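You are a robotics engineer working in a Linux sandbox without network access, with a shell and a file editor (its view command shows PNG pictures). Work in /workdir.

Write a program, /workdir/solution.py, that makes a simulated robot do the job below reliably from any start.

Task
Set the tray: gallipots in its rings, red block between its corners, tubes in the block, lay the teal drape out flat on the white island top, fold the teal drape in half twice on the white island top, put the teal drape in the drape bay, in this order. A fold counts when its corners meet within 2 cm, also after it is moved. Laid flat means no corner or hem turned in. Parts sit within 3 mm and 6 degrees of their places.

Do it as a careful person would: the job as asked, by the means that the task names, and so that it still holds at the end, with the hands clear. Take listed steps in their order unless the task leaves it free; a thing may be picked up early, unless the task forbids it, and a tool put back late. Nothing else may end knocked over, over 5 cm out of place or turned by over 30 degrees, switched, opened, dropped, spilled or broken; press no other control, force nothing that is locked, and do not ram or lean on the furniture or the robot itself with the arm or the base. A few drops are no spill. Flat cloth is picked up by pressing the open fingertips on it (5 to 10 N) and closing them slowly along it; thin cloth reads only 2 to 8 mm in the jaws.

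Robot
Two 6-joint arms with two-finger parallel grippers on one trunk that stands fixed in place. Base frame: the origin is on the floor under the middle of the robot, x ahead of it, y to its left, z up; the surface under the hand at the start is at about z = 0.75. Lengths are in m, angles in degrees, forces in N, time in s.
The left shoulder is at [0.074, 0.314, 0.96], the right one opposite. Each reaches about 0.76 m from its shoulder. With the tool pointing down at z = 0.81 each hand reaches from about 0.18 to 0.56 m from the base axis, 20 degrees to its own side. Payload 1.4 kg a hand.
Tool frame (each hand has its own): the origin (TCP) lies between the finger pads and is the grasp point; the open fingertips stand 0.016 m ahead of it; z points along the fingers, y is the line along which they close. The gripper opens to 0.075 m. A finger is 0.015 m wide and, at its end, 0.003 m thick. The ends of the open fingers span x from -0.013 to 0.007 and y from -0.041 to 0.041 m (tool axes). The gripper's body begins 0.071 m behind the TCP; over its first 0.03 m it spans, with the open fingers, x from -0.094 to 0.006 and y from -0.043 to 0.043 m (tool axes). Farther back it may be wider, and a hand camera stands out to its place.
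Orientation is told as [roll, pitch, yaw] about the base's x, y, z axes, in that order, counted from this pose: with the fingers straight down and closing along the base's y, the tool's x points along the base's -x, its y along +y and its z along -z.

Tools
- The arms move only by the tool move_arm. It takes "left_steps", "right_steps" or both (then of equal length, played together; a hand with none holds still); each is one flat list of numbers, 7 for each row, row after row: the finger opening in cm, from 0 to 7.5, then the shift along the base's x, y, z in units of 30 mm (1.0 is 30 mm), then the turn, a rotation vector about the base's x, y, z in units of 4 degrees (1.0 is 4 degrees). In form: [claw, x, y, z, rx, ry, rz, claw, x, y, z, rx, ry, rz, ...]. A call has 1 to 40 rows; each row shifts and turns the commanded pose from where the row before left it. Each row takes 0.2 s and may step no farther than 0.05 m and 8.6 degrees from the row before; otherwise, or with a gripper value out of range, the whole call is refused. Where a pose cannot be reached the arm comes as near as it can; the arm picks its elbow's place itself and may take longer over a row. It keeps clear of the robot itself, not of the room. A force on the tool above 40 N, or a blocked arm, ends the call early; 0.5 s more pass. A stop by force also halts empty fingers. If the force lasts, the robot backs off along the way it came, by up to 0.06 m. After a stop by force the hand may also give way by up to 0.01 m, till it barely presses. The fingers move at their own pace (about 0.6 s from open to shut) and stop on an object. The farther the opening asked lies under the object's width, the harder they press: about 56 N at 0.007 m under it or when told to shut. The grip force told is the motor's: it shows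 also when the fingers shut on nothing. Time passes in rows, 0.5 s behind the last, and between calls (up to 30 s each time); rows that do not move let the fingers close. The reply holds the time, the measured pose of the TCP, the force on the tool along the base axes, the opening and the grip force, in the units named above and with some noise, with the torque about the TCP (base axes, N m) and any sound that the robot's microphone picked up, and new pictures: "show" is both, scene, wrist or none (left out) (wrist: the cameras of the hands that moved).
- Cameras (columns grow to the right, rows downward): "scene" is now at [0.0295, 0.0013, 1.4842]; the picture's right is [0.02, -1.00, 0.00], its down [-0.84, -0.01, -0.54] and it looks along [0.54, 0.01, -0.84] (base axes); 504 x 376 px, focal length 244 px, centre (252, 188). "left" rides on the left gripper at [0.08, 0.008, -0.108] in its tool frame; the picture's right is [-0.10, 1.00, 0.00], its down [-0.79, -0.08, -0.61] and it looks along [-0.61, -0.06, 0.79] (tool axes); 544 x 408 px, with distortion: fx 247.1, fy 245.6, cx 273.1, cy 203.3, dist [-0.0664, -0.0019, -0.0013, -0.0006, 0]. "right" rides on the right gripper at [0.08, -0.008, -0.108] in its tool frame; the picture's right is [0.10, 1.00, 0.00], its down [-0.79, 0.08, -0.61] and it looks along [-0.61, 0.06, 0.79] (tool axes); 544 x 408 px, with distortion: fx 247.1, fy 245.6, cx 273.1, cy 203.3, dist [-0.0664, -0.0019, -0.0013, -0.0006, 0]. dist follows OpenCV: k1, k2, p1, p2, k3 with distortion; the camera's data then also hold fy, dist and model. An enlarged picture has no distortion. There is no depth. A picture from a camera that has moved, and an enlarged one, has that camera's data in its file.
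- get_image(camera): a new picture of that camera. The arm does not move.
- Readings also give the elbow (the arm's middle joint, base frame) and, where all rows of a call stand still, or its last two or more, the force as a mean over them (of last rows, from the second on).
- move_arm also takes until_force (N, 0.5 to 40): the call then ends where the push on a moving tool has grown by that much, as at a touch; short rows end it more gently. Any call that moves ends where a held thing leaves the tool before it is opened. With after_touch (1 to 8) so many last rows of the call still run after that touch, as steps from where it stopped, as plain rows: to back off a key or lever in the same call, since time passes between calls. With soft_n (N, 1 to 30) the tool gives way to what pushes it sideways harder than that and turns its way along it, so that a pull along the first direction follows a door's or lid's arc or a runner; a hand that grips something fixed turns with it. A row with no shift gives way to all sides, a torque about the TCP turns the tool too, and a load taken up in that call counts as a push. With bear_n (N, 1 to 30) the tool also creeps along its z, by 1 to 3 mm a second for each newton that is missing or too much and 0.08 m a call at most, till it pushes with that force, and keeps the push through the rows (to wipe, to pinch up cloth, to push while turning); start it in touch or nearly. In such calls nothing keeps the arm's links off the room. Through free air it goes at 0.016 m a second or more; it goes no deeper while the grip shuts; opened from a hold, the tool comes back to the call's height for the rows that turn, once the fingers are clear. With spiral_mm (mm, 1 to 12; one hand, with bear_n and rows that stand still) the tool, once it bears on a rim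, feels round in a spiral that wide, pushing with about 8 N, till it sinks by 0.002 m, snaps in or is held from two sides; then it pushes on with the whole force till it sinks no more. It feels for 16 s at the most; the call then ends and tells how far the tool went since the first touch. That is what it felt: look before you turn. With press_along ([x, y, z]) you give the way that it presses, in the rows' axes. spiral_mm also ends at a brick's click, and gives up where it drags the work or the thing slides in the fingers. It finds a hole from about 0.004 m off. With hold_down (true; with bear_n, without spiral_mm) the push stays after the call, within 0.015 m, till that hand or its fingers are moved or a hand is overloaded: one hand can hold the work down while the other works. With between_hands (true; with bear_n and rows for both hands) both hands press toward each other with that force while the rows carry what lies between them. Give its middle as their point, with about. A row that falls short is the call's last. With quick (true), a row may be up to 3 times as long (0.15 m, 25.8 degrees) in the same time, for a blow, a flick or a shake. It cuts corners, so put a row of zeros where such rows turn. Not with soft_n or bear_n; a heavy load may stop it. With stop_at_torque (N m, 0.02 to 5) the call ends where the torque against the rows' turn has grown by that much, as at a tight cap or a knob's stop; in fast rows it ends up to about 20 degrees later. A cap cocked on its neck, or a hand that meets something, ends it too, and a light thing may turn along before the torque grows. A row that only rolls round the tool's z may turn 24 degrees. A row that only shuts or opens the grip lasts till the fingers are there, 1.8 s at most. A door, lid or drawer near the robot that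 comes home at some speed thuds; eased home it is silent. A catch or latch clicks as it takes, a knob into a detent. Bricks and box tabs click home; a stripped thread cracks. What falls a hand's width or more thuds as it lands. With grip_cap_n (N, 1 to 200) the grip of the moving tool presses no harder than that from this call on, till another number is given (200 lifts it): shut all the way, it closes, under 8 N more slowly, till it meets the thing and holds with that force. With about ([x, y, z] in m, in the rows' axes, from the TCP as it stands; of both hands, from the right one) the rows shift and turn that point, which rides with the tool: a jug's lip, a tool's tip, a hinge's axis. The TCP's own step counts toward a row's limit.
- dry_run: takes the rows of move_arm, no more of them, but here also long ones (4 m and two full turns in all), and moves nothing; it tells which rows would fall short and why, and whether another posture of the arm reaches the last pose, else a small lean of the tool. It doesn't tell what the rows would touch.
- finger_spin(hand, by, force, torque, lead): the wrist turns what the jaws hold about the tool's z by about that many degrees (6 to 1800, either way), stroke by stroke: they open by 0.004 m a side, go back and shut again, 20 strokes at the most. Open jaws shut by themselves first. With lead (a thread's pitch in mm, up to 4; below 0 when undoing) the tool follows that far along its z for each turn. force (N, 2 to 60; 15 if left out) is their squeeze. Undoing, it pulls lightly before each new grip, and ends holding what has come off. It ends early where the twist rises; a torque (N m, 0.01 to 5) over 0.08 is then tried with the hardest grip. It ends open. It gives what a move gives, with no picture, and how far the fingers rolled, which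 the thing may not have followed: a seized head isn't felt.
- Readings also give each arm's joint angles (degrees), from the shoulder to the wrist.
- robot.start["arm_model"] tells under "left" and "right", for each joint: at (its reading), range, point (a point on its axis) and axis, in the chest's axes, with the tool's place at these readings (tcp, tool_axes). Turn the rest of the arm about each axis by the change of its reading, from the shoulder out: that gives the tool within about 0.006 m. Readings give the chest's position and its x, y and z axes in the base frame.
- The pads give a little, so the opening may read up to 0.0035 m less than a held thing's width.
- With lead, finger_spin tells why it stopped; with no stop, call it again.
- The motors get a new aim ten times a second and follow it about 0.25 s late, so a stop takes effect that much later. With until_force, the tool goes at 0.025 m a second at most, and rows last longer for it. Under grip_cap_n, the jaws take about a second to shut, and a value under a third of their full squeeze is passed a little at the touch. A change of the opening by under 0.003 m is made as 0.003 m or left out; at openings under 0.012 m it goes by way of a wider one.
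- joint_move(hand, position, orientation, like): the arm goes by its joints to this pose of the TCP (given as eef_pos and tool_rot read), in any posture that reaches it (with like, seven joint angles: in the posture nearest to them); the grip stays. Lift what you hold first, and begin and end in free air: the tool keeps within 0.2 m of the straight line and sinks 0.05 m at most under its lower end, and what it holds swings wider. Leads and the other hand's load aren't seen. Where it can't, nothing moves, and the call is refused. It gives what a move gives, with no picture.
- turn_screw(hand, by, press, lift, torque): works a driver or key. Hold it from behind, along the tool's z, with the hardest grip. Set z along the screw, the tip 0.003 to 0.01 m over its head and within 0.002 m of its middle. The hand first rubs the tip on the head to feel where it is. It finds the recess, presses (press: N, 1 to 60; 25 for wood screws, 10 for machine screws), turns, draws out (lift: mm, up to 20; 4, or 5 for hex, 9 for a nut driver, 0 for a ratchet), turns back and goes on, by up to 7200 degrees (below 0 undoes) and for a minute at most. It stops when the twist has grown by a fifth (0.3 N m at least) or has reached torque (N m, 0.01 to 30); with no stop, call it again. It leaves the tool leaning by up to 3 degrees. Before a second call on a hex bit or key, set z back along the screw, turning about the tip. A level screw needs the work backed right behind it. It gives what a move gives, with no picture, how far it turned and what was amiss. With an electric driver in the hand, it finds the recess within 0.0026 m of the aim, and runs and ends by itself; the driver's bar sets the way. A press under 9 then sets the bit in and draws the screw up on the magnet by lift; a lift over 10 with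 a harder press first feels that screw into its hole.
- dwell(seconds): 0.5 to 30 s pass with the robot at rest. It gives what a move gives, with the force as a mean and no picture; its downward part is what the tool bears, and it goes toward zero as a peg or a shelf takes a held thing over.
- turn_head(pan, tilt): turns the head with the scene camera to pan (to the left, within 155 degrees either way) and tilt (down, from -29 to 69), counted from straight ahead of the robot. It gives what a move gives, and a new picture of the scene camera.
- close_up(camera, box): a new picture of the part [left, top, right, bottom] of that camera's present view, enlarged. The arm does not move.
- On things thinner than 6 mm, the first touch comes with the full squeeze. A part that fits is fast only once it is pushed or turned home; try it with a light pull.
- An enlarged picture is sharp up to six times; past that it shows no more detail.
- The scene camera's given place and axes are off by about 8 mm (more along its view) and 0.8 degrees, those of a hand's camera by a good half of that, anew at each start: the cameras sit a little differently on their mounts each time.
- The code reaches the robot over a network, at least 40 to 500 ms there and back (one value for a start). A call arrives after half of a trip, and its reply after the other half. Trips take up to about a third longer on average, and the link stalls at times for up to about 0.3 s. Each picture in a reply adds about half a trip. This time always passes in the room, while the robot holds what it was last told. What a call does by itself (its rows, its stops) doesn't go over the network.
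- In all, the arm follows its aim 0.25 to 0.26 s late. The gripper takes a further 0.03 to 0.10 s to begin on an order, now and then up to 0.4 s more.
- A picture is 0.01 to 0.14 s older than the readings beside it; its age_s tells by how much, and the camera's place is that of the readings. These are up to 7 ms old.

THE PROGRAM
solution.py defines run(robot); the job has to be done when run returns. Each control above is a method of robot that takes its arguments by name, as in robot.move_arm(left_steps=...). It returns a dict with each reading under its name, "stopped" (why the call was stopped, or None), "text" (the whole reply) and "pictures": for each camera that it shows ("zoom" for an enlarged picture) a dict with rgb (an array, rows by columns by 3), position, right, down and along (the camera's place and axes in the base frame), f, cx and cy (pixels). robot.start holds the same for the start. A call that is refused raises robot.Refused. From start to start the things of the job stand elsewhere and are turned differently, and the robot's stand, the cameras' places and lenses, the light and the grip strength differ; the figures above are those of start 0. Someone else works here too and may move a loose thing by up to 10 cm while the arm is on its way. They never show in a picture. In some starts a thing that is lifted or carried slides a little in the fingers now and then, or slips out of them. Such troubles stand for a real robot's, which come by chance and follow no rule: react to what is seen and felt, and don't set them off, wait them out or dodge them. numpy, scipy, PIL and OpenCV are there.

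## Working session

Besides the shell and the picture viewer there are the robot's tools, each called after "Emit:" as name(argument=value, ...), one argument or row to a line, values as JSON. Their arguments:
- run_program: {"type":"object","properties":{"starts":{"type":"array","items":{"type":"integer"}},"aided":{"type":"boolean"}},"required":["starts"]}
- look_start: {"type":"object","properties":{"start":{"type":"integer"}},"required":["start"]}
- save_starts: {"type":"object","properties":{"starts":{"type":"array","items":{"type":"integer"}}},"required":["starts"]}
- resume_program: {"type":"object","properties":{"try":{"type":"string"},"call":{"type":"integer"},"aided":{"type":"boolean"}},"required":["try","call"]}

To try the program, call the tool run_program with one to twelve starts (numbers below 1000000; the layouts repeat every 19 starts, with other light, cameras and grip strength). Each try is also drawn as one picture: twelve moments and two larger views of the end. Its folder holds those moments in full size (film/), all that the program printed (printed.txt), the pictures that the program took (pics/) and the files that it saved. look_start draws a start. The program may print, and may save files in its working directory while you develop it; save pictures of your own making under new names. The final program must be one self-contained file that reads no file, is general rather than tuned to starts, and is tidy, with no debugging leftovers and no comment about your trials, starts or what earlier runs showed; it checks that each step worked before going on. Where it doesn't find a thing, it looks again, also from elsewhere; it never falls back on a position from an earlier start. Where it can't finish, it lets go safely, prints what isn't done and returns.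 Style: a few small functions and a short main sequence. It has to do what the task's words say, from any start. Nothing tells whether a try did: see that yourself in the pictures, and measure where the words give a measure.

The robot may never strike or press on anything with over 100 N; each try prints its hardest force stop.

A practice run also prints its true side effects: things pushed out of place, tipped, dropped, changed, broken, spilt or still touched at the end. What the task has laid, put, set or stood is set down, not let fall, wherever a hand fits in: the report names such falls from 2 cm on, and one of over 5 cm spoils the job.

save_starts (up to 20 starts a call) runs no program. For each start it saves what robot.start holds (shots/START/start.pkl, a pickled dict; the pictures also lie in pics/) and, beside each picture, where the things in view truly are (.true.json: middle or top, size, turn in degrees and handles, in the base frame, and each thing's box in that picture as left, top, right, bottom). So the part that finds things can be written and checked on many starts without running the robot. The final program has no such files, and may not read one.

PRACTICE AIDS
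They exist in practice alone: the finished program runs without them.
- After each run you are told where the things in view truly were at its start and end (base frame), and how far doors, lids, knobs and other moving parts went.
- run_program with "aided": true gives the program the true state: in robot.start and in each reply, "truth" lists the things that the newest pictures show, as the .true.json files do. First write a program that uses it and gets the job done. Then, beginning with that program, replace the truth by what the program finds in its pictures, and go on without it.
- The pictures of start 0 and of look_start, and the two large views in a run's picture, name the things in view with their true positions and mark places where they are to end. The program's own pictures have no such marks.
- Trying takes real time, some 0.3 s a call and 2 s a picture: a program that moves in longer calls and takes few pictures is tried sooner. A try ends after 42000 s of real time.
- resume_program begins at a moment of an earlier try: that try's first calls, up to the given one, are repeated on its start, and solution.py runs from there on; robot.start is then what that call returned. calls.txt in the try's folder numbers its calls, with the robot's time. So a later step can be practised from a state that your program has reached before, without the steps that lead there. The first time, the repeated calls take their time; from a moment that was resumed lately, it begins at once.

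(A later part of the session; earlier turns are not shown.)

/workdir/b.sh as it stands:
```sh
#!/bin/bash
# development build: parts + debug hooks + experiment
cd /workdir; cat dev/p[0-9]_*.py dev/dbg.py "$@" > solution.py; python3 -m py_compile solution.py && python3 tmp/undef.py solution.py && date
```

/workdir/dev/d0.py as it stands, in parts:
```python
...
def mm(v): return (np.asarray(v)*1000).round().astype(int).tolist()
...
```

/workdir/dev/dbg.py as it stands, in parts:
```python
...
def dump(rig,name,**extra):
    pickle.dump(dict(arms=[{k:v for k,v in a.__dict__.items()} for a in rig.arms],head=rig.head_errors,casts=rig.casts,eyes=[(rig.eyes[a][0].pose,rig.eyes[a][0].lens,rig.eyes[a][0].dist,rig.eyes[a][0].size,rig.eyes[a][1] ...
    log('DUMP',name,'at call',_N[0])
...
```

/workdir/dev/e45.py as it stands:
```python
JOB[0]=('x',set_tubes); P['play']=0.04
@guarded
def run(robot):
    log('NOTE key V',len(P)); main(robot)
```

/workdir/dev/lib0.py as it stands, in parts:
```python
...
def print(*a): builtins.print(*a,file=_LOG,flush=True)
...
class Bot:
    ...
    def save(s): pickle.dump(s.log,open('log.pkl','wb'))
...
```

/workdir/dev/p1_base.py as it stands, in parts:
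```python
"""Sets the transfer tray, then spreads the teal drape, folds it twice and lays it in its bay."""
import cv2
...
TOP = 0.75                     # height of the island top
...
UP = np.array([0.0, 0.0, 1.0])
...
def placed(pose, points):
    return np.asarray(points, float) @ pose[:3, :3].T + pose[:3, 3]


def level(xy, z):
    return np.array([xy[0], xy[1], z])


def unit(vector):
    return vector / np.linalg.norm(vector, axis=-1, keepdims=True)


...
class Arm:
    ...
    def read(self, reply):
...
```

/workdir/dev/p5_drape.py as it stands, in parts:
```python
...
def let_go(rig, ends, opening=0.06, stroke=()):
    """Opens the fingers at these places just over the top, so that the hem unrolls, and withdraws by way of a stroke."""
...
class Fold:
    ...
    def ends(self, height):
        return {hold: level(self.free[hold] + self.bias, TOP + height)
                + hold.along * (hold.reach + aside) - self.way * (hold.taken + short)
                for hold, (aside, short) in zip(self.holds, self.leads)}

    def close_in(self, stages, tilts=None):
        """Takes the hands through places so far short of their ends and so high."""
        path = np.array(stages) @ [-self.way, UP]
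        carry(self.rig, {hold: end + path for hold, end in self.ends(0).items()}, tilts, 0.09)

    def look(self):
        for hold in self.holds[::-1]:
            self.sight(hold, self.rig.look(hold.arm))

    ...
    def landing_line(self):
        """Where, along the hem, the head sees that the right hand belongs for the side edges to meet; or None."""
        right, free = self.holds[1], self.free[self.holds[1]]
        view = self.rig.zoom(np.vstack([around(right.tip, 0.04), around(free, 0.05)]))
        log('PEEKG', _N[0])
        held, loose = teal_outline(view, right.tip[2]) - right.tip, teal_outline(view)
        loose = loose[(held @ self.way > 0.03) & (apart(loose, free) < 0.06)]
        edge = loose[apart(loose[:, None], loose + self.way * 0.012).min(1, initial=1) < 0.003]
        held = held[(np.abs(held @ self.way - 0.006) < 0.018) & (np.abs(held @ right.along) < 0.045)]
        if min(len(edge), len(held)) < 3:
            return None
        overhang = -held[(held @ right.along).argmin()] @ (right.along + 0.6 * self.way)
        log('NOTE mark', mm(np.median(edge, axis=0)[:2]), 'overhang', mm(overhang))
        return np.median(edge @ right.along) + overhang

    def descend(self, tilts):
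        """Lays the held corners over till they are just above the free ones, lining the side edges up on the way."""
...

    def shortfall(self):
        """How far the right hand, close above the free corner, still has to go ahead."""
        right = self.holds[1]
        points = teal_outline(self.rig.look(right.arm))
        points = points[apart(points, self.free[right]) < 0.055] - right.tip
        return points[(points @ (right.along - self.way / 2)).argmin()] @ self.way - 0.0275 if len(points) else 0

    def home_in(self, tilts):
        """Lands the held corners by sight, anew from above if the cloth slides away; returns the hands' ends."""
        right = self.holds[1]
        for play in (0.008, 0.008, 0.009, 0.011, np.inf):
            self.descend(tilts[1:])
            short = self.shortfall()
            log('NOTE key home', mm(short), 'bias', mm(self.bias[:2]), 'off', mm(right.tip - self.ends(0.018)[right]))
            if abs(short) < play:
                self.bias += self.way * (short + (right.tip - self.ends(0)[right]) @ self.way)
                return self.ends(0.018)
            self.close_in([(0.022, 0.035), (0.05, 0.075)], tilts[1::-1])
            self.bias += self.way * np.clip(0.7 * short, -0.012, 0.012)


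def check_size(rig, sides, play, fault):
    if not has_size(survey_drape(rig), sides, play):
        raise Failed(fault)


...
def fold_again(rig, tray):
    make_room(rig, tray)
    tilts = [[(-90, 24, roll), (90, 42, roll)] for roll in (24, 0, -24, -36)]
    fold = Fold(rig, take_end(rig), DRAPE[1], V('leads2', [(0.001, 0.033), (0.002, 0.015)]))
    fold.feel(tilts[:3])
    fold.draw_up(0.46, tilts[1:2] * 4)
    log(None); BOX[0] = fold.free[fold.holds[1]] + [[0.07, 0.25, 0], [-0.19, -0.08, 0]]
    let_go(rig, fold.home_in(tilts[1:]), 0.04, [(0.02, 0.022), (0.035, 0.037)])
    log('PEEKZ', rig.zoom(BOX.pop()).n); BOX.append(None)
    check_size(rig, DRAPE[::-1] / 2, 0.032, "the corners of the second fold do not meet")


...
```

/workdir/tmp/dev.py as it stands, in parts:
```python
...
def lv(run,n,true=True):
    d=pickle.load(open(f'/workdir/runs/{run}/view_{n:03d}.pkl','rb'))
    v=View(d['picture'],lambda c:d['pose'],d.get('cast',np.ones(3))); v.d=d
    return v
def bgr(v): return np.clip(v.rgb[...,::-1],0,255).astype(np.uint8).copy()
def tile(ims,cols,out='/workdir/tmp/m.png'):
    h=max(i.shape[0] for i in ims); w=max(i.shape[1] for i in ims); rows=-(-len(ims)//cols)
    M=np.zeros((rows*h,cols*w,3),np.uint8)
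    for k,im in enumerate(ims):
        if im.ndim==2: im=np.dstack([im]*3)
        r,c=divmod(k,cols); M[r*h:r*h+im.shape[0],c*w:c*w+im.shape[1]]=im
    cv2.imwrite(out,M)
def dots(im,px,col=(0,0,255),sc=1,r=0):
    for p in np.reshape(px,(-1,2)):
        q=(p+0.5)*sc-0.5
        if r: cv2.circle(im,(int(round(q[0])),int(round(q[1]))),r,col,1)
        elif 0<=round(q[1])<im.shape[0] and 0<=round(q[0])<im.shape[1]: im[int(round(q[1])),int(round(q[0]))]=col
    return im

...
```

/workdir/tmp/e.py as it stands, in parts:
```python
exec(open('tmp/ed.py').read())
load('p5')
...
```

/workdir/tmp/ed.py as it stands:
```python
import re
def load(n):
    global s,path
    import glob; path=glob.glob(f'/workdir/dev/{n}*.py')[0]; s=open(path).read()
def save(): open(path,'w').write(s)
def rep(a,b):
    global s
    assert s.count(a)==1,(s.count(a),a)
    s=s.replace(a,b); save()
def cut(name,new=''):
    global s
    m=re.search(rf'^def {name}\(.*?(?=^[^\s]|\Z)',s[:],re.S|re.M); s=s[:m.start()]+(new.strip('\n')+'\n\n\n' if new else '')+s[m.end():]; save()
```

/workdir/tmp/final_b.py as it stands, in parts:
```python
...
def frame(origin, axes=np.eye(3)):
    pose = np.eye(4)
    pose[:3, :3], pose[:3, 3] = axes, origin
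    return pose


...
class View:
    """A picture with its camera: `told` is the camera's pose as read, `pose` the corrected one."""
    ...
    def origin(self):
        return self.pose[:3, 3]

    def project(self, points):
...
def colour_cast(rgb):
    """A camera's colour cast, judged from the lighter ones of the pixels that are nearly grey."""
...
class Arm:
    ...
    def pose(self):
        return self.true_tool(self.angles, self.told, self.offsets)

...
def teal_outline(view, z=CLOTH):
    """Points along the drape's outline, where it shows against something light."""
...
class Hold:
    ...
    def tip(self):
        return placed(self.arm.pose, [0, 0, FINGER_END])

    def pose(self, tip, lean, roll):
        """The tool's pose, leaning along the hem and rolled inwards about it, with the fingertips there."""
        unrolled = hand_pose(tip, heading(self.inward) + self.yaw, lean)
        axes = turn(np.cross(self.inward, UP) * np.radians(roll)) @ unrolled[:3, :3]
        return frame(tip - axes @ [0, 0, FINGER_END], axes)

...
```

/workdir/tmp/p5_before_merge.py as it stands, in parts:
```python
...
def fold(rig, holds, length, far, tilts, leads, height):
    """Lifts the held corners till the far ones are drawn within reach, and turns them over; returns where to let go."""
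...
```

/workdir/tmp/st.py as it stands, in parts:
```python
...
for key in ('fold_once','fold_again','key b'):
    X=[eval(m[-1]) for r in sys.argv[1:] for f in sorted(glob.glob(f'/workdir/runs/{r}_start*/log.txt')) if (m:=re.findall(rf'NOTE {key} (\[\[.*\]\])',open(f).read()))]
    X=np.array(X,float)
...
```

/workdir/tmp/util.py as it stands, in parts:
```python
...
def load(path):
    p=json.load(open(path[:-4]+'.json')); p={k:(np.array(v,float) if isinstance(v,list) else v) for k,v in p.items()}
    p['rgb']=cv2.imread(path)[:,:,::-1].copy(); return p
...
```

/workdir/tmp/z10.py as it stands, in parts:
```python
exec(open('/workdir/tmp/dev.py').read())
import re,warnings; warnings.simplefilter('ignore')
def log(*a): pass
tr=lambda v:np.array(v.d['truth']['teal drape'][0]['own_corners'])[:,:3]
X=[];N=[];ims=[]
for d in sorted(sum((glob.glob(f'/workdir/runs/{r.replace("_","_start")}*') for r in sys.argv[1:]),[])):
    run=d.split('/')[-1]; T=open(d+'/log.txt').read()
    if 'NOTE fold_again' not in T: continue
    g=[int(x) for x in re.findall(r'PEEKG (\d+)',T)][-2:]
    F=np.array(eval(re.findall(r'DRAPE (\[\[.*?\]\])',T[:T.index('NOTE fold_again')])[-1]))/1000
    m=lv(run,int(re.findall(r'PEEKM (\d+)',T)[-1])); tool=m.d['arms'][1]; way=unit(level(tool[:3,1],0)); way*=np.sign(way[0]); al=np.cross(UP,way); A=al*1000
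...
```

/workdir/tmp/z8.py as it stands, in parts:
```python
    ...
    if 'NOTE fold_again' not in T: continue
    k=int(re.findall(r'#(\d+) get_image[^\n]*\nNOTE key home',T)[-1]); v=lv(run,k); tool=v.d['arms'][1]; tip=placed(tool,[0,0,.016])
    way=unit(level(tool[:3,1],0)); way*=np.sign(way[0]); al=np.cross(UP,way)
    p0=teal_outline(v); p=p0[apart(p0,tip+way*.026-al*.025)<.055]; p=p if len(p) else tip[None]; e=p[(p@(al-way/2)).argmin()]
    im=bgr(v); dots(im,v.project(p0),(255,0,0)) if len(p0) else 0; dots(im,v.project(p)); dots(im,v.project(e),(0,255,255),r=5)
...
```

```bash
cd /workdir && sed -n 135,175p dev/p1_base.py; cat > tmp/z11.py <<'EOF'
exec(open('/workdir/tmp/dev.py').read())
import re,warnings; warnings.simplefilter('ignore')
def log(*a): pass
tr=lambda v:np.array(v.d['truth']['teal drape'][0]['own_corners'])[:,:3]
R=[]
for d in sorted(sum((glob.glob(f'/workdir/runs/{r.replace("_","_start")}*') for r in sys.argv[1:]),[])):
    run=d.split('/')[-1]
    try: T=open(d+'/log.txt').read()
    except: continue
    if 'NOTE fold_again' not in T: continue
    ks=re.findall(r'#(\d+) get_image[^\n]*\nNOTE key home (-?\d+)',T)
    for i,(k,s) in enumerate(ks):
        k=int(k); v=lv(run,k); tool=v.d['arms'][1]; tip=placed(tool,[0,0,.016])
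        way=unit(level(tool[:3,1],0)); way*=np.sign(way[0]); al=np.cross(UP,way)
        try: c=tr(v)
        except: continue
        rays=teal_outline(v)-v.origin
        rays=rays[rays@al>0]
        pts=v.origin+rays*(((tip-v.origin)@al-0.02)/(rays@al))[:,None]
        ok=pts[:,2]<tip[2]+0.002
        new=((pts[ok]-tip)@way).max()*1000 if ok.any() else np.nan
        F=np.array(eval(re.findall(r'DRAPE (\[\[.*?\]\])',T[:T.index('NOTE fold_again')])[-1]))/1000; M=np.c_[way,al]*1000
        f=((F[1:3].mean(0)-F[[0,3]].mean(0))@M); t=((c[1:3].mean(0)-c[[0,3]].mean(0))@M)
        last=i==len(ks)-1
        print(run[:3],run[9:],k,'old',int(s)+27,'new',round(new),'true gap',(-t).round(),'zBC',(c[1:3,2]*1000-750).round(),'zAD',(c[[0,3],2]*1000-750).round(),'end',f.round() if last else '')
        R.append([int(s)+27,new,-t[0],t[1],c[1:3,2].mean()*1000-750,last,*f,(tip[2]-TOP)*1000])
np.save('/workdir/tmp/z11.npy',np.array(R,float))
EOF
python3 tmp/z11.py 160 161 162
```

```text
        pixels = np.asarray(pixels, float).reshape(-1, 1, 2)
        if not len(pixels):
            return np.zeros((0, 3))
        flat = cv2.undistortPointsIter(pixels, self.lens, self.dist, None, None, (3, 20, 1e-6))[:, 0]
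        return np.c_[flat, np.ones(len(flat))]

    def rays(self, pixels):
        return self.local_rays(pixels) @ self.pose[:3, :3].T

    def on_level(self, pixels, z):
        return meet_level(self.origin, self.rays(pixels), z)

    def shows(self, pixels, margin=3):
        return np.all((pixels > margin) & (pixels < self.size - 1 - margin), axis=-1)

    def sample(self, image, points):
        return sample(image, self.project(points))


def meet_level(origin, rays, z):
    return origin + rays * ((z - origin[2]) / np.minimum(rays[:, 2], -1e-6))[:, None]


def sample(image, pixels):
    """Image values at fractional pixels, which come as rows by columns by 2."""
    pixels = pixels.astype(np.float32)
    return cv2.remap(image, pixels[..., 0], pixels[..., 1], cv2.INTER_LINEAR, borderMode=cv2.BORDER_REPLICATE)


def colour_cast(rgb):
    """A camera's colour cast, judged from the lighter ones of the pixels that are nearly grey."""
    some = rgb[::4, ::4].reshape(-1, 3).astype(float)
    some = some[(some.max(1) < 250) & (some.min(1) > 0.55 * some.max(1)) & (some.min(1) > 50)]
    if len(some) < 200:
        return np.ones(3)
    some = some[some[:, 0] >= np.median(some[:, 0])]
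    return np.median(some / some.mean(1, keepdims=True), axis=0)


# ---------------------------------------------------------------- arms

160 151 199 old 23 new 34 true gap [ 19. -12.] zBC [26. 33.] zAD [19.  1.] end [-1. 13.]
160 157 187 old 34 new 37 true gap [26. -6.] zBC [28. 37.] zAD [3. 1.] end 
160 157 203 old 25 new 32 true gap [22.  2.] zBC [28. 37.] zAD [3. 1.] end [-2. -1.]
160 160 188 old 36 new 39 true gap [30. -0.] zBC [31. 43.] zAD [3. 1.] end 
160 160 204 old 28 new 31 true gap [24. 12.] zBC [31. 43.] zAD [3. 1.] end [ -1. -12.]
160 164 195 old 36 new 35 true gap [25.  4.] zBC [34. 34.] zAD [14.  2.] end 
160 164 211 old 35 new 33 true gap [24. 10.] zBC [34. 34.] zAD [15.  2.] end 
160 164 227 old 21 new 21 true gap [13.  6.] zBC [35. 34.] zAD [10.  1.] end [ 9. -4.]
160 168 218 old 26 new 33 true gap [22. 19.] zBC [29. 35.] zAD [6. 1.] end [ -2. -15.]
160 173 219 old 28 new 33 true gap [24.  9.] zBC [33. 41.] zAD [15.  1.] end [-5. -7.]
160 179 202 old 27 new 27 true gap [18. 11.] zBC [38. 45.] zAD [21.  1.] end [ 0. -4.]
160 181 194 old 23 new 29 true gap [18.  7.] zBC [44. 53.] zAD [11.  1.] end [ 2. -7.]
160 187 234 old 19 new 28 true gap [15. 22.] zBC [33. 41.] zAD [9. 1.] end 
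160 187 250 old 26 new 31 true gap [23. 35.] zBC [30. 38.] zAD [11.  1.] end [ -3. -31.]
160 188 190 old 26 new 31 true gap [24.  2.] zBC [36. 38.] zAD [11.  1.] end [-0. -1.]
160 191 189 old 21 new 28 true gap [ 3. 10.] zBC [34. 49.] zAD [3. 1.] end [ 9. -8.]
160 193 197 old 31 new 42 true gap [ 30. -16.] zBC [32. 40.] zAD [17.  2.] end [-3. 26.]
161 151 432 old 27 new 52 true gap [48. 24.] zBC [21. 26.] zAD [11.  2.] end [-26. -25.]
161 157 385 old 30 new 35 true gap [27.  6.] zBC [34. 32.] zAD [3. 1.] end [-5. -3.]
161 160 363 old 28 new 30 true gap [20. -8.] zBC [36. 35.] zAD [25.  1.] end [ 5. 14.]
161 164 363 old 33 new 38 true gap [29.  7.] zBC [26. 35.] zAD [5. 1.] end [-12.  -9.]
161 173 391 old 29 new 30 true gap [23.  5.] zBC [30. 36.] zAD [5. 1.] end [2. 1.]
161 179 370 old 29 new 30 true gap [22.  3.] zBC [31. 38.] zAD [3. 1.] end [-1. -1.]
161 181 413 old 23 new 27 true gap [ 8. 13.] zBC [52. 58.] zAD [21.  1.] end [15. -3.]
161 187 369 old 26 new 31 true gap [20.  1.] zBC [36. 43.] zAD [10.  1.] end [-1.  1.]
161 188 373 old 29 new 29 true gap [ 23. -10.] zBC [38. 37.] zAD [4. 1.] end [5. 9.]
161 191 356 old 26 new 32 true gap [20.  5.] zBC [29. 38.] zAD [21.  1.] end [ 7. -2.]
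161 193 500 old 39 new 37 true gap [28. -3.] zBC [34. 37.] zAD [6. 2.] end 
161 193 515 old 33 new 31 true gap [23. -1.] zBC [33. 37.] zAD [5. 2.] end [0. 9.]
162 145 202 old 23 new 28 true gap [ 22. -13.] zBC [45. 46.] zAD [11.  1.] end [0. 7.]
162 151 217 old 34 new 35 true gap [26. 11.] zBC [30. 34.] zAD [20.  1.] end [-2. -1.]
162 157 198 old 25 new 32 true gap [23.  2.] zBC [40. 43.] zAD [15.  2.] end [-2.  2.]
162 160 213 old 26 new 32 true gap [23. -9.] zBC [28. 41.] zAD [12.  1.] end [-4. 10.]
162 164 195 old 21 new 31 true gap [19. 14.] zBC [37. 43.] zAD [11.  1.] end [-1. -3.]
162 168 219 old 27 new 28 true gap [18.  2.] zBC [38. 51.] zAD [8. 1.] end [17.  6.]
162 173 210 old 23 new 33 true gap [20. -3.] zBC [42. 47.] zAD [19.  1.] end [0. 6.]
162 181 196 old 19 new 28 true gap [19. -4.] zBC [33. 38.] zAD [7. 1.] end [0. 9.]
162 187 202 old 21 new 31 true gap [18. -2.] zBC [43. 54.] zAD [16.  1.] end [2. 6.]
162 188 199 old 20 new 28 true gap [ 16. -12.] zBC [42. 45.] zAD [21.  1.] end [ 8. 14.]
162 191 202 old 22 new 31 true gap [14. -2.] zBC [36. 45.] zAD [25.  1.] end [ 3. 10.]
162 193 206 old 26 new 38 true gap [27.  1.] zBC [35. 42.] zAD [11.  2.] end [-2.  3.]
```

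```bash
cd /workdir && python3 tmp/z11.py 15 16 > tmp/z11.txt; python3 - <<'EOF'
import numpy as np
R=np.load('/workdir/tmp/z11.npy'); R=R[np.isfinite(R).all(1)]; print(len(R))
for i,n in enumerate(['old','new']):
    print(n,'gap-meas',(R[:,2]-R[:,i]).mean().round(1),(R[:,2]-R[:,i]).std().round(1))
    L=R[R[:,5]==1]; e=L[:,6]+L[:,i]; print('  end+meas',e.mean().round(1),np.median(e).round(1),e.std().round(1), np.polyfit(L[:,i],L[:,6],1))
e=L[:,6]+L[:,2]; print(e.mean(),e.std(), L[:,6].std())
print(np.sort((L[:,6]+L[:,1]).round()))
print(np.sort(R[:,1].round()))
e=L[:,7]-L[:,3]; print('lat',e.mean(),e.std(),L[:,7].std())
EOF
```

```text
41
old gap-meas -5.1 5.7
  end+meas 26.2 24.9 6.9 [-0.64008984 16.88267187]
new gap-meas -10.4 3.7
  end+meas 32.1 31.1 4.4 [-1.16923146 37.47123805]
21.69996264139617 4.100737299221079 7.1861840792885605
[25. 26. 27. 28. 28. 28. 28. 29. 29. 29. 29. 30. 30. 30. 30. 30. 30. 31.
 31. 32. 32. 33. 33. 33. 33. 34. 34. 35. 36. 36. 37. 39. 39. 42. 45.]
[21. 27. 27. 28. 28. 28. 28. 28. 28. 29. 29. 30. 30. 30. 31. 31. 31. 31.
 31. 31. 31. 31. 32. 32. 32. 32. 33. 33. 33. 33. 34. 35. 35. 35. 37. 37.
 38. 38. 39. 42. 52.]
lat 3.485801800706158 3.7637998541912805 10.845109393402488
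```

```bash
cd /workdir && cat > tmp/z12.py <<'EOF'
exec(open('/workdir/tmp/dev.py').read())
import re,warnings; warnings.simplefilter('ignore')
np.set_printoptions(precision=1)
def log(*a): pass
tr=lambda v:np.array(v.d['truth']['teal drape'][0]['own_corners'])[:,:3]
R=[]
for d in sorted(sum((glob.glob(f'/workdir/runs/{r.replace("_","_start")}*') for r in sys.argv[1:]),[])):
    run=d.split('/')[-1]
    T=open(d+'/log.txt').read()
    if 'NOTE fold_again' not in T: continue
    k=int(re.findall(r'#(\d+) get_image[^\n]*\nNOTE key home',T)[-1]); v=lv(run,k); tool=v.d['arms'][1]; tip=placed(tool,[0,0,.016])
    way=unit(level(tool[:3,1],0)); way*=np.sign(way[0]); al=np.cross(UP,way); c=tr(v)
    marks=[m for m in re.findall(r'PEEKG (\d+)\nNOTE mark (\[.*?\]) overhang (-?\d+)',T) if k-16<int(m[0])<k]
    if not marks: print(run,'no marks'); continue
    es=[]
    for n,e,o in marks:
        g=lv(run,int(n)); gt=placed(g.d['arms'][1],[0,0,.016]); gc=tr(g); e=np.r_[eval(e),0]/1000; o=int(o)/1000
        meas=(gt@al-o)-e@al; true=(gc[1:3].mean(0)-gc[[0,3]].mean(0))@al
        es.append([meas-true,(gt@al-o)-gc[1:3].mean(0)@al,e@al-gc[[0,3]].mean(0)@al])
    es=np.mean(es,0)
    slide=(c[[0,3]].mean(0)-gc[[0,3]].mean(0))@al
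    hand=(c[1:3].mean(0)-gc[1:3].mean(0)-(tip-gt))@al
    t=(c[1:3].mean(0)-c[[0,3]].mean(0))@al
    r=np.array([t,-es[0],hand,-slide,t+es[0]-hand+slide,-es[1],es[2],o])*1000; R.append(r); print(run,len(marks),r.round())
R=np.array(R); print('landing lat = meas err + hand err + slide + rest | held err, free err, overhang'); print(R.mean(0),R.std(0))
print(np.corrcoef(R.T)[0])
EOF
python3 tmp/z12.py 161; python3 tmp/z12.py 162
```

```text
161_start151 2 [-24. -12.  -1. -10.  -0.  -5.  -7.  19.]
161_start157 2 [-6. -7.  3. -2. -1.  1. -8. 20.]
161_start160 2 [ 8.  0.  2.  6.  1.  1. -1. 25.]
161_start164 2 [-7. -1. -2. -3. -2. -8.  7. 31.]
161_start173 2 [ -5. -10.  -4.   8.   1.  -5.  -5.  24.]
161_start179 2 [-3. -5. -0.  3. -1. -5. -0. 27.]
161_start181 no marks
161_start187 2 [ -1.  -7.   3.   2.   1.   3. -10.  16.]
161_start188 2 [10.  7.  1.  2. -1.  4.  4. 24.]
161_start191 1 [ -5.  -9.   1.   2.   1.   1. -10.  25.]
161_start193 2 [ 1.  2.  0. -1.  1.  2. -0. 33.]
landing lat = meas err + hand err + slide + rest | held err, free err, overhang
[-3.2 -4.2  0.3  0.8  0.  -1.2 -3.  24.4] [8.8 5.8 2.  4.7 0.9 3.9 5.5 4.9]
[1.  0.8 0.4 0.7 0.2 0.6 0.4 0.3]
162_start145 2 [13. 14. -0.  1. -2.  9.  4. 21.]
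162_start151 2 [-11.  -8.   1.  -4.  -0.   1.  -9.  22.]
162_start157 2 [-2. -5.  0.  3.  1.  1. -6. 20.]
162_start160 2 [ 9.  3. -0.  5.  1.  1.  2. 32.]
162_start164 2 [-14. -14.  -2.   1.   1. -19.   6.   4.]
162_start168 2 [ -2. -10.   5.   3.   0.   2. -13.  24.]
162_start173 2 [ 3.  4. -0.  1. -1.  3.  1. 26.]
162_start181 2 [ 4.  3.  1. -1.  1.  4. -1. 21.]
162_start187 2 [  2.  -4.   4.   2.   0.   6. -10.  26.]
162_start188 2 [12.  9. -1.  5. -0.  2.  6. 25.]
162_start191 2 [ 2. -2.  3.  0. -0.  4. -6. 27.]
162_start193 2 [-1. -3. -2.  3.  1.  1. -4. 33.]
landing lat = meas err + hand err + slide + rest | held err, free err, overhang
[ 1.3 -1.2  0.7  1.6  0.2  1.4 -2.6 23.4] [7.9 7.6 2.3 2.5 0.8 6.6 6.2 7.1]
[ 1.   0.9 -0.   0.5 -0.3  0.7  0.4  0.5]
```

```bash
cd /workdir && cat > tmp/z13.py <<'EOF'
exec(open('/workdir/tmp/dev.py').read())
import re,warnings; warnings.simplefilter('ignore')
np.set_printoptions(precision=1)
def log(*a): pass
tr=lambda v:np.array(v.d['truth']['teal drape'][0]['own_corners'])[:,:3]
R=[];ims=[]
for d in sorted(sum((glob.glob(f'/workdir/runs/{r.replace("_","_start")}*') for r in sys.argv[1:]),[])):
    run=d.split('/')[-1]
    T=open(d+'/log.txt').read()
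    if 'NOTE fold_again' not in T: continue
    k=int(re.findall(r'#(\d+) get_image[^\n]*\nNOTE key home',T)[-1]); v=lv(run,k); tool=v.d['arms'][1]; tip=placed(tool,[0,0,.016])
    way=unit(level(tool[:3,1],0)); way*=np.sign(way[0]); al=np.cross(UP,way); M=np.c_[way,al,UP]*1000
    marks=[m for m in re.findall(r'PEEKG (\d+)\nNOTE mark (\[.*?\]) overhang (-?\d+)',T) if k-16<int(m[0])<k]
    # head offset from the packet picture
    for n,e,o in marks[-1:]:
        g=lv(run,int(n)); gt=placed(g.d['arms'][1],[0,0,.016]); gc=tr(g); e=np.r_[eval(e),752]/1000; o=int(o)/1000
        print(run[:3],run[9:],'e-mean',((e-gc[[0,3]].mean(0))@M).round()[:2],'A-D',((gc[0]-gc[3])@M).round(),'| B-tip',((gc[1]-gt)@M).round(),'C-tip',((gc[2]-gt)@M).round(),'o',o*1000)
        im=bgr(g)
        for p,col in zip([*gc,e,gt,gt-al*o],[(0,0,255),(0,255,255),(255,0,255),(255,0,0),(0,255,0),(255,255,255),(0,255,0)]): dots(im,g.project(p),col,r=4)
        im=cv2.resize(im,None,fx=.72,fy=.72,interpolation=cv2.INTER_AREA); cv2.putText(im,run[9:],(3,14),0,0.5,(0,0,255)); ims.append(im)
tile(ims,4)
EOF
python3 tmp/z13.py 161; python3 tmp/z13.py 162
```

```text
161 151 e-mean [16. -5.] A-D [ 2.  6. 18.] | B-tip [ -3. -24.   1.] C-tip [ -4. -24.   4.] o 19.0
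161 157 e-mean [-3. -7.] A-D [ 0. -6.  9.] | B-tip [  7. -12.  20.] C-tip [  5. -23.  16.] o 20.0
161 160 e-mean [ 4. -2.] A-D [-4.  8. 24.] | B-tip [ -1. -19.  22.] C-tip [ -2. -29.  20.] o 25.0
161 164 e-mean [1. 7.] A-D [ 3.  1. 15.] | B-tip [  5. -40.   6.] C-tip [  3. -32.  16.] o 31.0
161 173 e-mean [10. -5.] A-D [ 0.  0. 21.] | B-tip [ -7. -32.  14.] C-tip [ -9. -27.  18.] o 24.0
161 179 e-mean [ 6. -0.] A-D [ 3.  1. 15.] | B-tip [ -0. -32.  15.] C-tip [ -2. -31.  21.] o 27.0
161 187 e-mean [ -1. -10.] A-D [ 6.  6. 17.] | B-tip [ 14. -12.  21.] C-tip [ 12. -14.  26.] o 16.0
161 188 e-mean [5. 4.] A-D [-1. -3. 12.] | B-tip [ -6. -14.  24.] C-tip [ -7. -27.  23.] o 24.0
161 191 e-mean [  8. -10.] A-D [-2.  7. 25.] | B-tip [  7. -24.  13.] C-tip [  5. -25.  21.] o 25.0
161 193 e-mean [-29.   0.] A-D [1. 5. 8.] | B-tip [ 31. -27.  23.] C-tip [ 30. -34.  23.] o 33.0
162 145 e-mean [-2.  4.] A-D [ 2.  1. 10.] | B-tip [-1. -4. 26.] C-tip [ -2. -19.  26.] o 21.0
162 151 e-mean [  3. -10.] A-D [-11.   9.  19.] | B-tip [ -7. -19.  16.] C-tip [ -8. -21.  19.] o 22.0
162 157 e-mean [-10.  -6.] A-D [ 3. 10. 18.] | B-tip [  6. -17.  23.] C-tip [  4. -24.  26.] o 20.0
162 160 e-mean [9. 1.] A-D [-1.  4. 18.] | B-tip [ -1. -35.  12.] C-tip [ -2. -27.  24.] o 32.0
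162 164 e-mean [4. 5.] A-D [ 7.  0. 13.] | B-tip [  2. -22.  19.] C-tip [  0. -24.  25.] o 4.0
162 168 e-mean [ 10. -12.] A-D [-6. -1. 19.] | B-tip [ 11. -27.  17.] C-tip [  9. -15.  29.] o 24.0
162 173 e-mean [16.  1.] A-D [ 6.  9. 19.] | B-tip [-10. -21.  25.] C-tip [-12. -25.  29.] o 26.0
162 181 e-mean [-3. -1.] A-D [6. 3. 8.] | B-tip [  7. -15.  12.] C-tip [  6. -18.  16.] o 21.0
162 187 e-mean [ -1. -10.] A-D [ 6. 10. 18.] | B-tip [ 12. -26.  22.] C-tip [ 11. -15.  33.] o 26.0
162 188 e-mean [12.  7.] A-D [ 3.  8. 21.] | B-tip [ -7. -19.  25.] C-tip [ -8. -28.  28.] o 25.0
162 191 e-mean [13. -4.] A-D [ 5. 15. 23.] | B-tip [  7. -27.  18.] C-tip [  5. -19.  26.] o 27.0
162 193 e-mean [-27.  -4.] A-D [ 6. 19. 20.] | B-tip [ 24. -30.  20.] C-tip [ 22. -35.  26.] o 33.0
```

View /workdir/tmp/m.png

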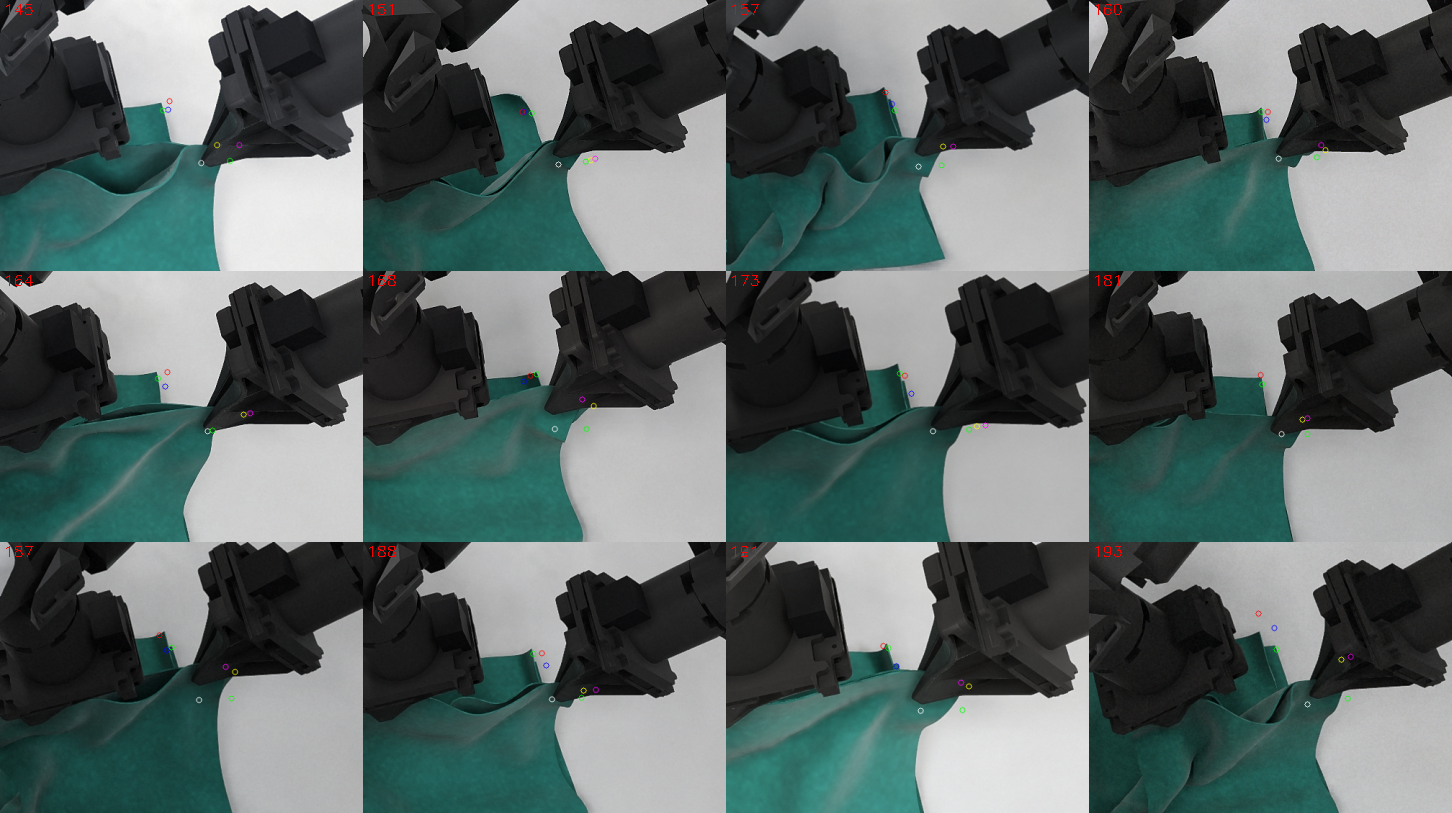

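```bash
cd /workdir && grep -l PEEKG runs/*/log.txt | sed 's/runs.//; s/_start.*//' | uniq -c | tr '\n' ' '; cat > tmp/z14.py <<'EOF'
exec(open('/workdir/tmp/dev.py').read())
import re,warnings; warnings.simplefilter('ignore')
np.set_printoptions(precision=1)
def log(*a): pass
tr=lambda v:np.array(v.d['truth']['teal drape'][0]['own_corners'])[:,:3]
D=[]
for d in sorted(glob.glob('/workdir/runs/1[3-9]?_start*')):
    run=d.split('/')[-1]
    try: T=open(d+'/log.txt').read()
    except: continue
    if 'NOTE fold_again' not in T or 'PEEKG' not in T: continue
    try: k=int(re.findall(r'#(\d+) get_image[^\n]*\nNOTE key home',T)[-1])
    except: continue
    v=lv(run,k); tool=v.d['arms'][1]; tip=placed(tool,[0,0,.016])
    way=unit(level(tool[:3,1],0)); way*=np.sign(way[0]); al=np.cross(UP,way); M=np.c_[way,al,UP]*1000
    try: c=tr(v)
    except: continue
    F=np.array(eval(re.findall(r'DRAPE (\[\[.*?\]\])',T[:T.index('NOTE fold_again')])[-1]))/1000
    for n in [int(m) for m in re.findall(r'PEEKG (\d+)',T) if k-16<int(m)<k]:
        g=lv(run,n); gt=placed(g.d['arms'][1],[0,0,.016]); gc=tr(g)
        D.append(dict(run=run,n=n,back=k-n,held=(teal_outline(g,gt[2])-gt)@M,loose=(teal_outline(g)-gt)@M,gc=(gc-gt)@M,c=(c-gt)@M,F=(F-gt)@M,tip=(tip-gt)@M,z=gt[2]*1000-750,cam=(g.origin-gt)@M,lt=(placed(v.d['arms'][0],[0,0,.016])-gt)@M))
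pickle.dump(D,open('/workdir/tmp/z14.pkl','wb')); print(len(D),len({d['run'] for d in D}))
EOF
python3 tmp/z14.py
```

```text
      1 123       1 124      11 138       1 139      12 140       1 141       1 142       1 143      12 144       1 147      11 148       1 149       1 152      12 156      10 157      12 160      11 161      12 162 177 95
```

```bash
cd /workdir && cat > tmp/z15.py <<'EOF'
import pickle,numpy as np
np.set_printoptions(precision=2,suppress=True,linewidth=200)
D=pickle.load(open('/workdir/tmp/z14.pkl','rb'))
R=[];N=[]
for d in D:
    h,l=d['held'],d['loose']
    free=d['gc'][[0,3]].mean(0)
    lo=l[(h[:,0]>30)&(np.linalg.norm((l-free)[:,:2],axis=1)<60)]
    if not len(lo): continue
    e=lo[np.linalg.norm((lo[:,None]-(lo+[12,0,0]))[...,:2],axis=2).min(1)<3]
    hh=h[(abs(h[:,0]-6)<18)&(abs(h[:,1])<45)]
    if min(len(e),len(hh))<3: continue
    p=hh[hh[:,1].argmin()]; o=-(p[1]+0.6*p[0]); ey=np.median(e[:,1])
    # trace
    s=h[(abs(h[:,1])<50)&(h[:,0]>-70)&(h[:,0]<35)]
    st=s[abs(s[:,0]+25)<2]
    if not len(st): continue
    cur=st[st[:,1].argmin()]
    while 1:
        nx=s[(np.linalg.norm(s-cur,axis=1)<3)&((s-cur)@[1,-.5,0]>0.05)]
        if not len(nx): break
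        cur=nx[(nx@[1,-.5,0]).argmax()]
    def at(x):
        q=s[abs(s[:,0]-x)<1.5]; return q[:,1].min() if len(q) else np.nan
    F=d['F']; end=(F[1:3].mean(0)-F[[0,3]].mean(0))[1]; slide=(F[[0,3]].mean(0)-free)[1]
    # needed overhang: end = (tip travel - O) - (ey + slide)
    O=d['tip'][1]-ey-slide-end
    R.append([O,o,-cur[1],cur[0],*[-at(cur[0]-k) for k in (6,12,20,30,40)],*[-at(k) for k in (-10,-20,-30)],slide,end,d['back'],(d['gc'][0]-d['gc'][3])[1],d['lt'][0]-d['tip'][0],d['lt'][1]-d['tip'][1],int(d['run'][:3]),-p[1],p[0]]); N.append(d['run'])
R=np.array(R); N=np.array(N)
names='O o top topx t6 t12 t20 t30 t40 a10 a20 a30 slide end back AD ldx ldy run py px'.split()
c={n:R[:,i] for i,n in enumerate(names)}
def fit(y,fs,m):
    X=np.c_[tuple(c[f] for f in fs)+(np.ones(len(y)),)]; ok=m&np.isfinite(X).all(1)
    w=np.ones(ok.sum())
    for _ in range(8):
        b=np.linalg.lstsq(X[ok]*w[:,None],y[ok]*w,rcond=None)[0]; r=y[ok]-X[ok]@b; w=1/np.sqrt(np.maximum(1,abs(r)/7))
    print(fs,ok.sum(),b,'sd',r.std().round(1),'mad',(1.48*np.median(abs(r))).round(1))
if __name__=='__main__':
    print(np.unique(c['back'],return_counts=True))
    for r in np.unique(c['run']):
        m=c['run']==r; print(int(r),m.sum(),'O-o',(c['O']-c['o'])[m].mean().round(1),(c['O']-c['o'])[m].std().round(1),'slide',c['slide'][m].mean().round(1),c['slide'][m].std().round(1),'ldx',c['ldx'][m].mean().round(),'ldy',c['ldy'][m].mean().round())
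    for m in (c['run']>0,c['run']>=156):
        for fs in ([],['o'],['top'],['top','topx'],['t6'],['t12'],['t20'],['t30'],['a10'],['a20'],['top','t20'],['top','t12','t30'],['o','t20'],['o','a20'],['py','px'],['o','AD'],['o','ldx','ldy'],['o','slide']): fit(c['O'],fs,m)
EOF
python3 tmp/z15.py
```

```text
(array([ 2.,  3.,  4.,  6.,  7.,  8., 10., 11., 12., 13., 14., 15.]), array([ 9,  7,  4, 26, 12,  4, 26, 10,  2,  2,  4,  6]))
139 1 O-o -4.5 0.0 slide -3.9 0.0 ldx -5.0 ldy 151.0
140 12 O-o -0.1 11.2 slide -1.2 2.7 ldx -14.0 ldy 145.0
141 1 O-o -1.9 0.0 slide 4.5 0.0 ldx -29.0 ldy 138.0
144 5 O-o 1.4 4.7 slide 3.9 6.6 ldx -23.0 ldy 137.0
148 6 O-o 4.5 3.6 slide 0.6 3.4 ldx -17.0 ldy 135.0
149 1 O-o 11.6 0.0 slide -3.8 0.0 ldx 1.0 ldy 136.0
156 1 O-o 5.3 0.0 slide -2.7 0.0 ldx -3.0 ldy 138.0
157 15 O-o 1.5 15.1 slide 3.5 9.3 ldx -18.0 ldy 123.0
160 27 O-o 5.8 5.3 slide -0.7 2.5 ldx -14.0 ldy 129.0
161 19 O-o 5.3 6.9 slide 1.0 12.4 ldx -15.0 ldy 126.0
162 24 O-o 3.4 4.0 slide -3.1 3.4 ldx -6.0 ldy 137.0
[] 112 [21.34] sd 9.4 mad 5.7
['o'] 112 [0.79 7.85] sd 8.3 mad 5.7
['top'] 112 [ 0.43 11.81] sd 8.9 mad 5.9
['top', 'topx'] 112 [ 0.82 -0.56  8.35] sd 7.5 mad 6.4
['t6'] 112 [ 0.28 15.98] sd 9.2 mad 5.8
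['t12'] 112 [ 0.11 19.76] sd 9.4 mad 6.1
['t20'] 112 [-0.09 22.1 ] sd 9.4 mad 5.6
['t30'] 112 [-0.14 21.85] sd 9.3 mad 5.9
['a10'] 112 [ 0.13 20.16] sd 9.4 mad 6.5
['a20'] 112 [-0.15 21.9 ] sd 9.3 mad 5.6
['top', 't20'] 112 [ 0.8  -0.46  7.12] sd 8.1 mad 5.6
['top', 't12', 't30'] 112 [ 0.78 -0.07 -0.39  6.28] sd 8.1 mad 5.1
['o', 't20'] 112 [ 0.82 -0.15  8.35] sd 8.1 mad 5.9
['o', 'a20'] 112 [ 0.84 -0.26  7.73] sd 7.9 mad 5.2
['py', 'px'] 112 [ 0.79 -0.47  7.8 ] sd 8.3 mad 5.7
['o', 'AD'] 112 [ 0.81 -0.17  7.97] sd 8.2 mad 5.7
['o', 'ldx', 'ldy'] 112 [ 0.75  0.16 -0.23 40.96] sd 8.0 mad 5.3
['o', 'slide'] 112 [ 0.76 -0.24  8.26] sd 8.1 mad 5.4
[] 86 [21.92] sd 8.5 mad 5.1
['o'] 86 [ 0.67 10.37] sd 7.8 mad 5.7
['top'] 86 [ 0.54 10.44] sd 7.7 mad 5.6
['top', 'topx'] 86 [ 0.74 -0.34  8.78] sd 7.1 mad 5.6
['t6'] 86 [ 0.52 12.59] sd 7.9 mad 5.7
['t12'] 86 [ 0.3  18.27] sd 8.3 mad 6.3
['t20'] 86 [ 0.   21.89] sd 8.5 mad 5.1
['t30'] 86 [-0.07 22.01] sd 8.5 mad 5.4
['a10'] 86 [ 0.2  20.24] sd 8.5 mad 6.0
['a20'] 86 [-0.07 22.05] sd 8.5 mad 5.3
['top', 't20'] 86 [ 0.71 -0.3   8.42] sd 7.3 mad 5.1
['top', 't12', 't30'] 86 [ 0.63  0.06 -0.29  7.87] sd 7.2 mad 5.6
['o', 't20'] 86 [ 0.68 -0.06 10.5 ] sd 7.8 mad 5.7
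['o', 'a20'] 86 [ 0.71 -0.18  9.94] sd 7.6 mad 5.3
['py', 'px'] 86 [ 0.76 -0.26  7.15] sd 7.5 mad 5.1
['o', 'AD'] 86 [ 0.68 -0.14 10.61] sd 7.8 mad 5.4
['o', 'ldx', 'ldy'] 86 [ 0.64  0.13 -0.18 36.57] sd 7.7 mad 5.2
['o', 'slide'] 86 [ 0.64 -0.19 10.67] sd 7.7 mad 4.9
```

```bash
cd /workdir && python3 - <<'EOF'
import numpy as np
R=np.load('/workdir/tmp/z11.npy'); R=R[np.isfinite(R).all(1)]; L=R[R[:,5]==1]
for cols in ([1],[1,0],[1,0,8],[1,0,4]):
    X=np.c_[L[:,cols],np.ones(len(L))]; b=np.linalg.lstsq(X,L[:,6],rcond=None)[0]; print(cols,b.round(2),(L[:,6]-X@b).std().round(1))
EOF
cat > tmp/z16.py <<'EOF'
# new measure on final-build pictures, from the camera alone
exec(open('/workdir/tmp/dev.py').read())
import json
def log(*a): pass
for d in sorted(glob.glob(f'/workdir/runs/{sys.argv[1]}_start*')):
    fs=sorted(glob.glob(d+'/pics/*right.png')); out=[]
    for f in fs[-25:]:
        j=json.load(open(f[:-3]+'json')); j['rgb']=cv2.imread(f)[...,::-1]
        v=View(j,lambda c:c,colour_cast(j['rgb']))
        cam=frame([0.08,-0.008,-0.108],Rotation.from_matrix(np.array([[0.1,1,0],[-.79,.08,-.61],[-.61,.06,.79]]).T).as_matrix())
        tool=v.pose@np.linalg.inv(cam); tip=placed(tool,[0,0,.016])
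        if abs(tool[2,1])<0.3 or v.origin[2]>0.87 or tool[0,2]>-0.2 or tool[1,2]<0.3: continue
        way=unit(level(tool[:3,1],0)); way*=np.sign(way[0]); al=np.cross(UP,way)
        rays=teal_outline(v,0)-v.origin; rays=rays[rays@al>0]
        pts=v.origin+rays*(((tip-v.origin)@al-0.02)/(rays@al))[:,None]
        ok=pts[:,2]<tip[2]+0.002
        out.append((f[-13:-10],round(((pts[ok]-tip)@way).max()*1000) if ok.any() else None))
    print(d[-3:],out)
EOF
python3 tmp/z16.py 163
```

```text
[1] [-1.17 37.47] 4.3
[1, 0] [-1.170e+00  1.000e-02  3.739e+01] 4.3
[1, 0, 8] [-1.060e+00 -3.000e-02 -2.400e-01  3.973e+01] 4.3
[1, 0, 4] [-0.98  0.19  0.37 12.6 ] 3.9
196 [('406', 30)]
197 [('397', 34)]
198 [('400', 28)]
199 []
200 [('414', 28)]
201 [('455', 37)]
202 []
203 [('462', 32)]
204 []
205 []
206 [('419', 30)]
207 [('429', 40)]
```

```bash
cd /workdir && cp dev/p5_drape.py tmp/p5_w36.py && python3 - <<'EOF'
exec(open('tmp/ed.py').read())
load('p5')
a=s.index('    def shortfall(self):'); b=s.index('def check_size')
s=s[:a]+'''    def shortfall(self):
        """How far the right hand, close above the free corner, still has to go ahead, as its camera sees from aside."""
        right = self.holds[1]
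        view = self.rig.look(right.arm)
        eye, rays = view.origin - right.tip, teal_outline(view) - view.origin
        points = eye - rays * ((eye @ right.along + 0.02) / np.maximum(rays @ right.along, 1e-6))[:, None]
        ahead = points[points[:, 2] < 0.002] @ self.way
        return ahead.max() - 0.03 if len(ahead) else np.inf

    def home_in(self, tilts):
        """Lands the held corners by sight, anew from above if the cloth slides away."""
        self.descend(tilts[1:])
        for play in (0.0055, 0.006, 0.007, 0.009):
            short = self.shortfall()
            log('NOTE key home', mm(short), 'bias', mm(self.bias[:2]), 'off', mm(self.holds[1].tip - self.ends(0.018)[self.holds[1]]))
            if abs(short) < play:
                return
            self.close_in([(0.022, 0.035), (0.05, 0.075)], tilts[1::-1])
            self.bias += self.way * np.clip(0.7 * short, -0.012, 0.012) * np.isfinite(short)
            self.descend(tilts[1:])


'''+s[b:]; save()
rep("    let_go(rig, fold.home_in(tilts[1:]), 0.04,","    fold.home_in(tilts[1:])\n    let_go(rig, fold.ends(0.018), 0.04,")
rep("return np.median(edge @ right.along) + overhang","return np.median(edge @ right.along) + 0.7 * overhang + 0.008")
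rep("[(0.001, 0.033), (0.002, 0.015)]","[(0.001, 0.029), (0.002, 0.013)]")
EOF
grep -n -B1 -A12 "def hang" dev/*.py | head -40; ./b.sh dev/d0.py dev/e45.py
```

```text
dev/d0.py-32-    if TRUTH: log('PEEKW',rig.zoom(placed(arm.pose,[[0,0.06,0.05],[0,-0.06,0.05],[0,0,-0.03]]),arm).n)
dev/d0.py:33:def hang(rig):
dev/d0.py-34-    if TRUTH:
dev/d0.py-35-        c=corners(rig); m=c[:2].mean(0); log('NOTE key hang',mm(c[:2,2]-TOP),'C',mm(c[2]-level(c[1],TOP)),'D',mm(c[3]-level(c[0],TOP))); log('PEEKH',_N[0])
dev/d0.py-36-def stage(rig,tray,name):
dev/d0.py-37-    name='turned' if name=='turn_strip' else name
dev/d0.py-38-    ps=dict(lay_flat=((0,1),(3,2)),fold_once=TWO,turned=TWO,fold_again=FOUR,fold_strip=FOUR,stow=FOUR).get(name)
dev/d0.py-39-    if ps:
dev/d0.py-40-        if name=='stow': survey_drape(rig)
dev/d0.py-41-        if name!='lay_flat': log('PEEK',_N[0])
dev/d0.py-42-        pairs(None,name,ps)
dev/d0.py-43-    dump(rig,name,tray=tray)
dev/d0.py-44-def set_tubes(rig,tray):
dev/d0.py-45-    for arm in rig.arms: arm.obstacles = np.vstack([rim_balls(tray), *(part.balls(tray @ frame(place)) for part, place in PLACES)]) + [0, 0, 0, 0.003]
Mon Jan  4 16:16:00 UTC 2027
```

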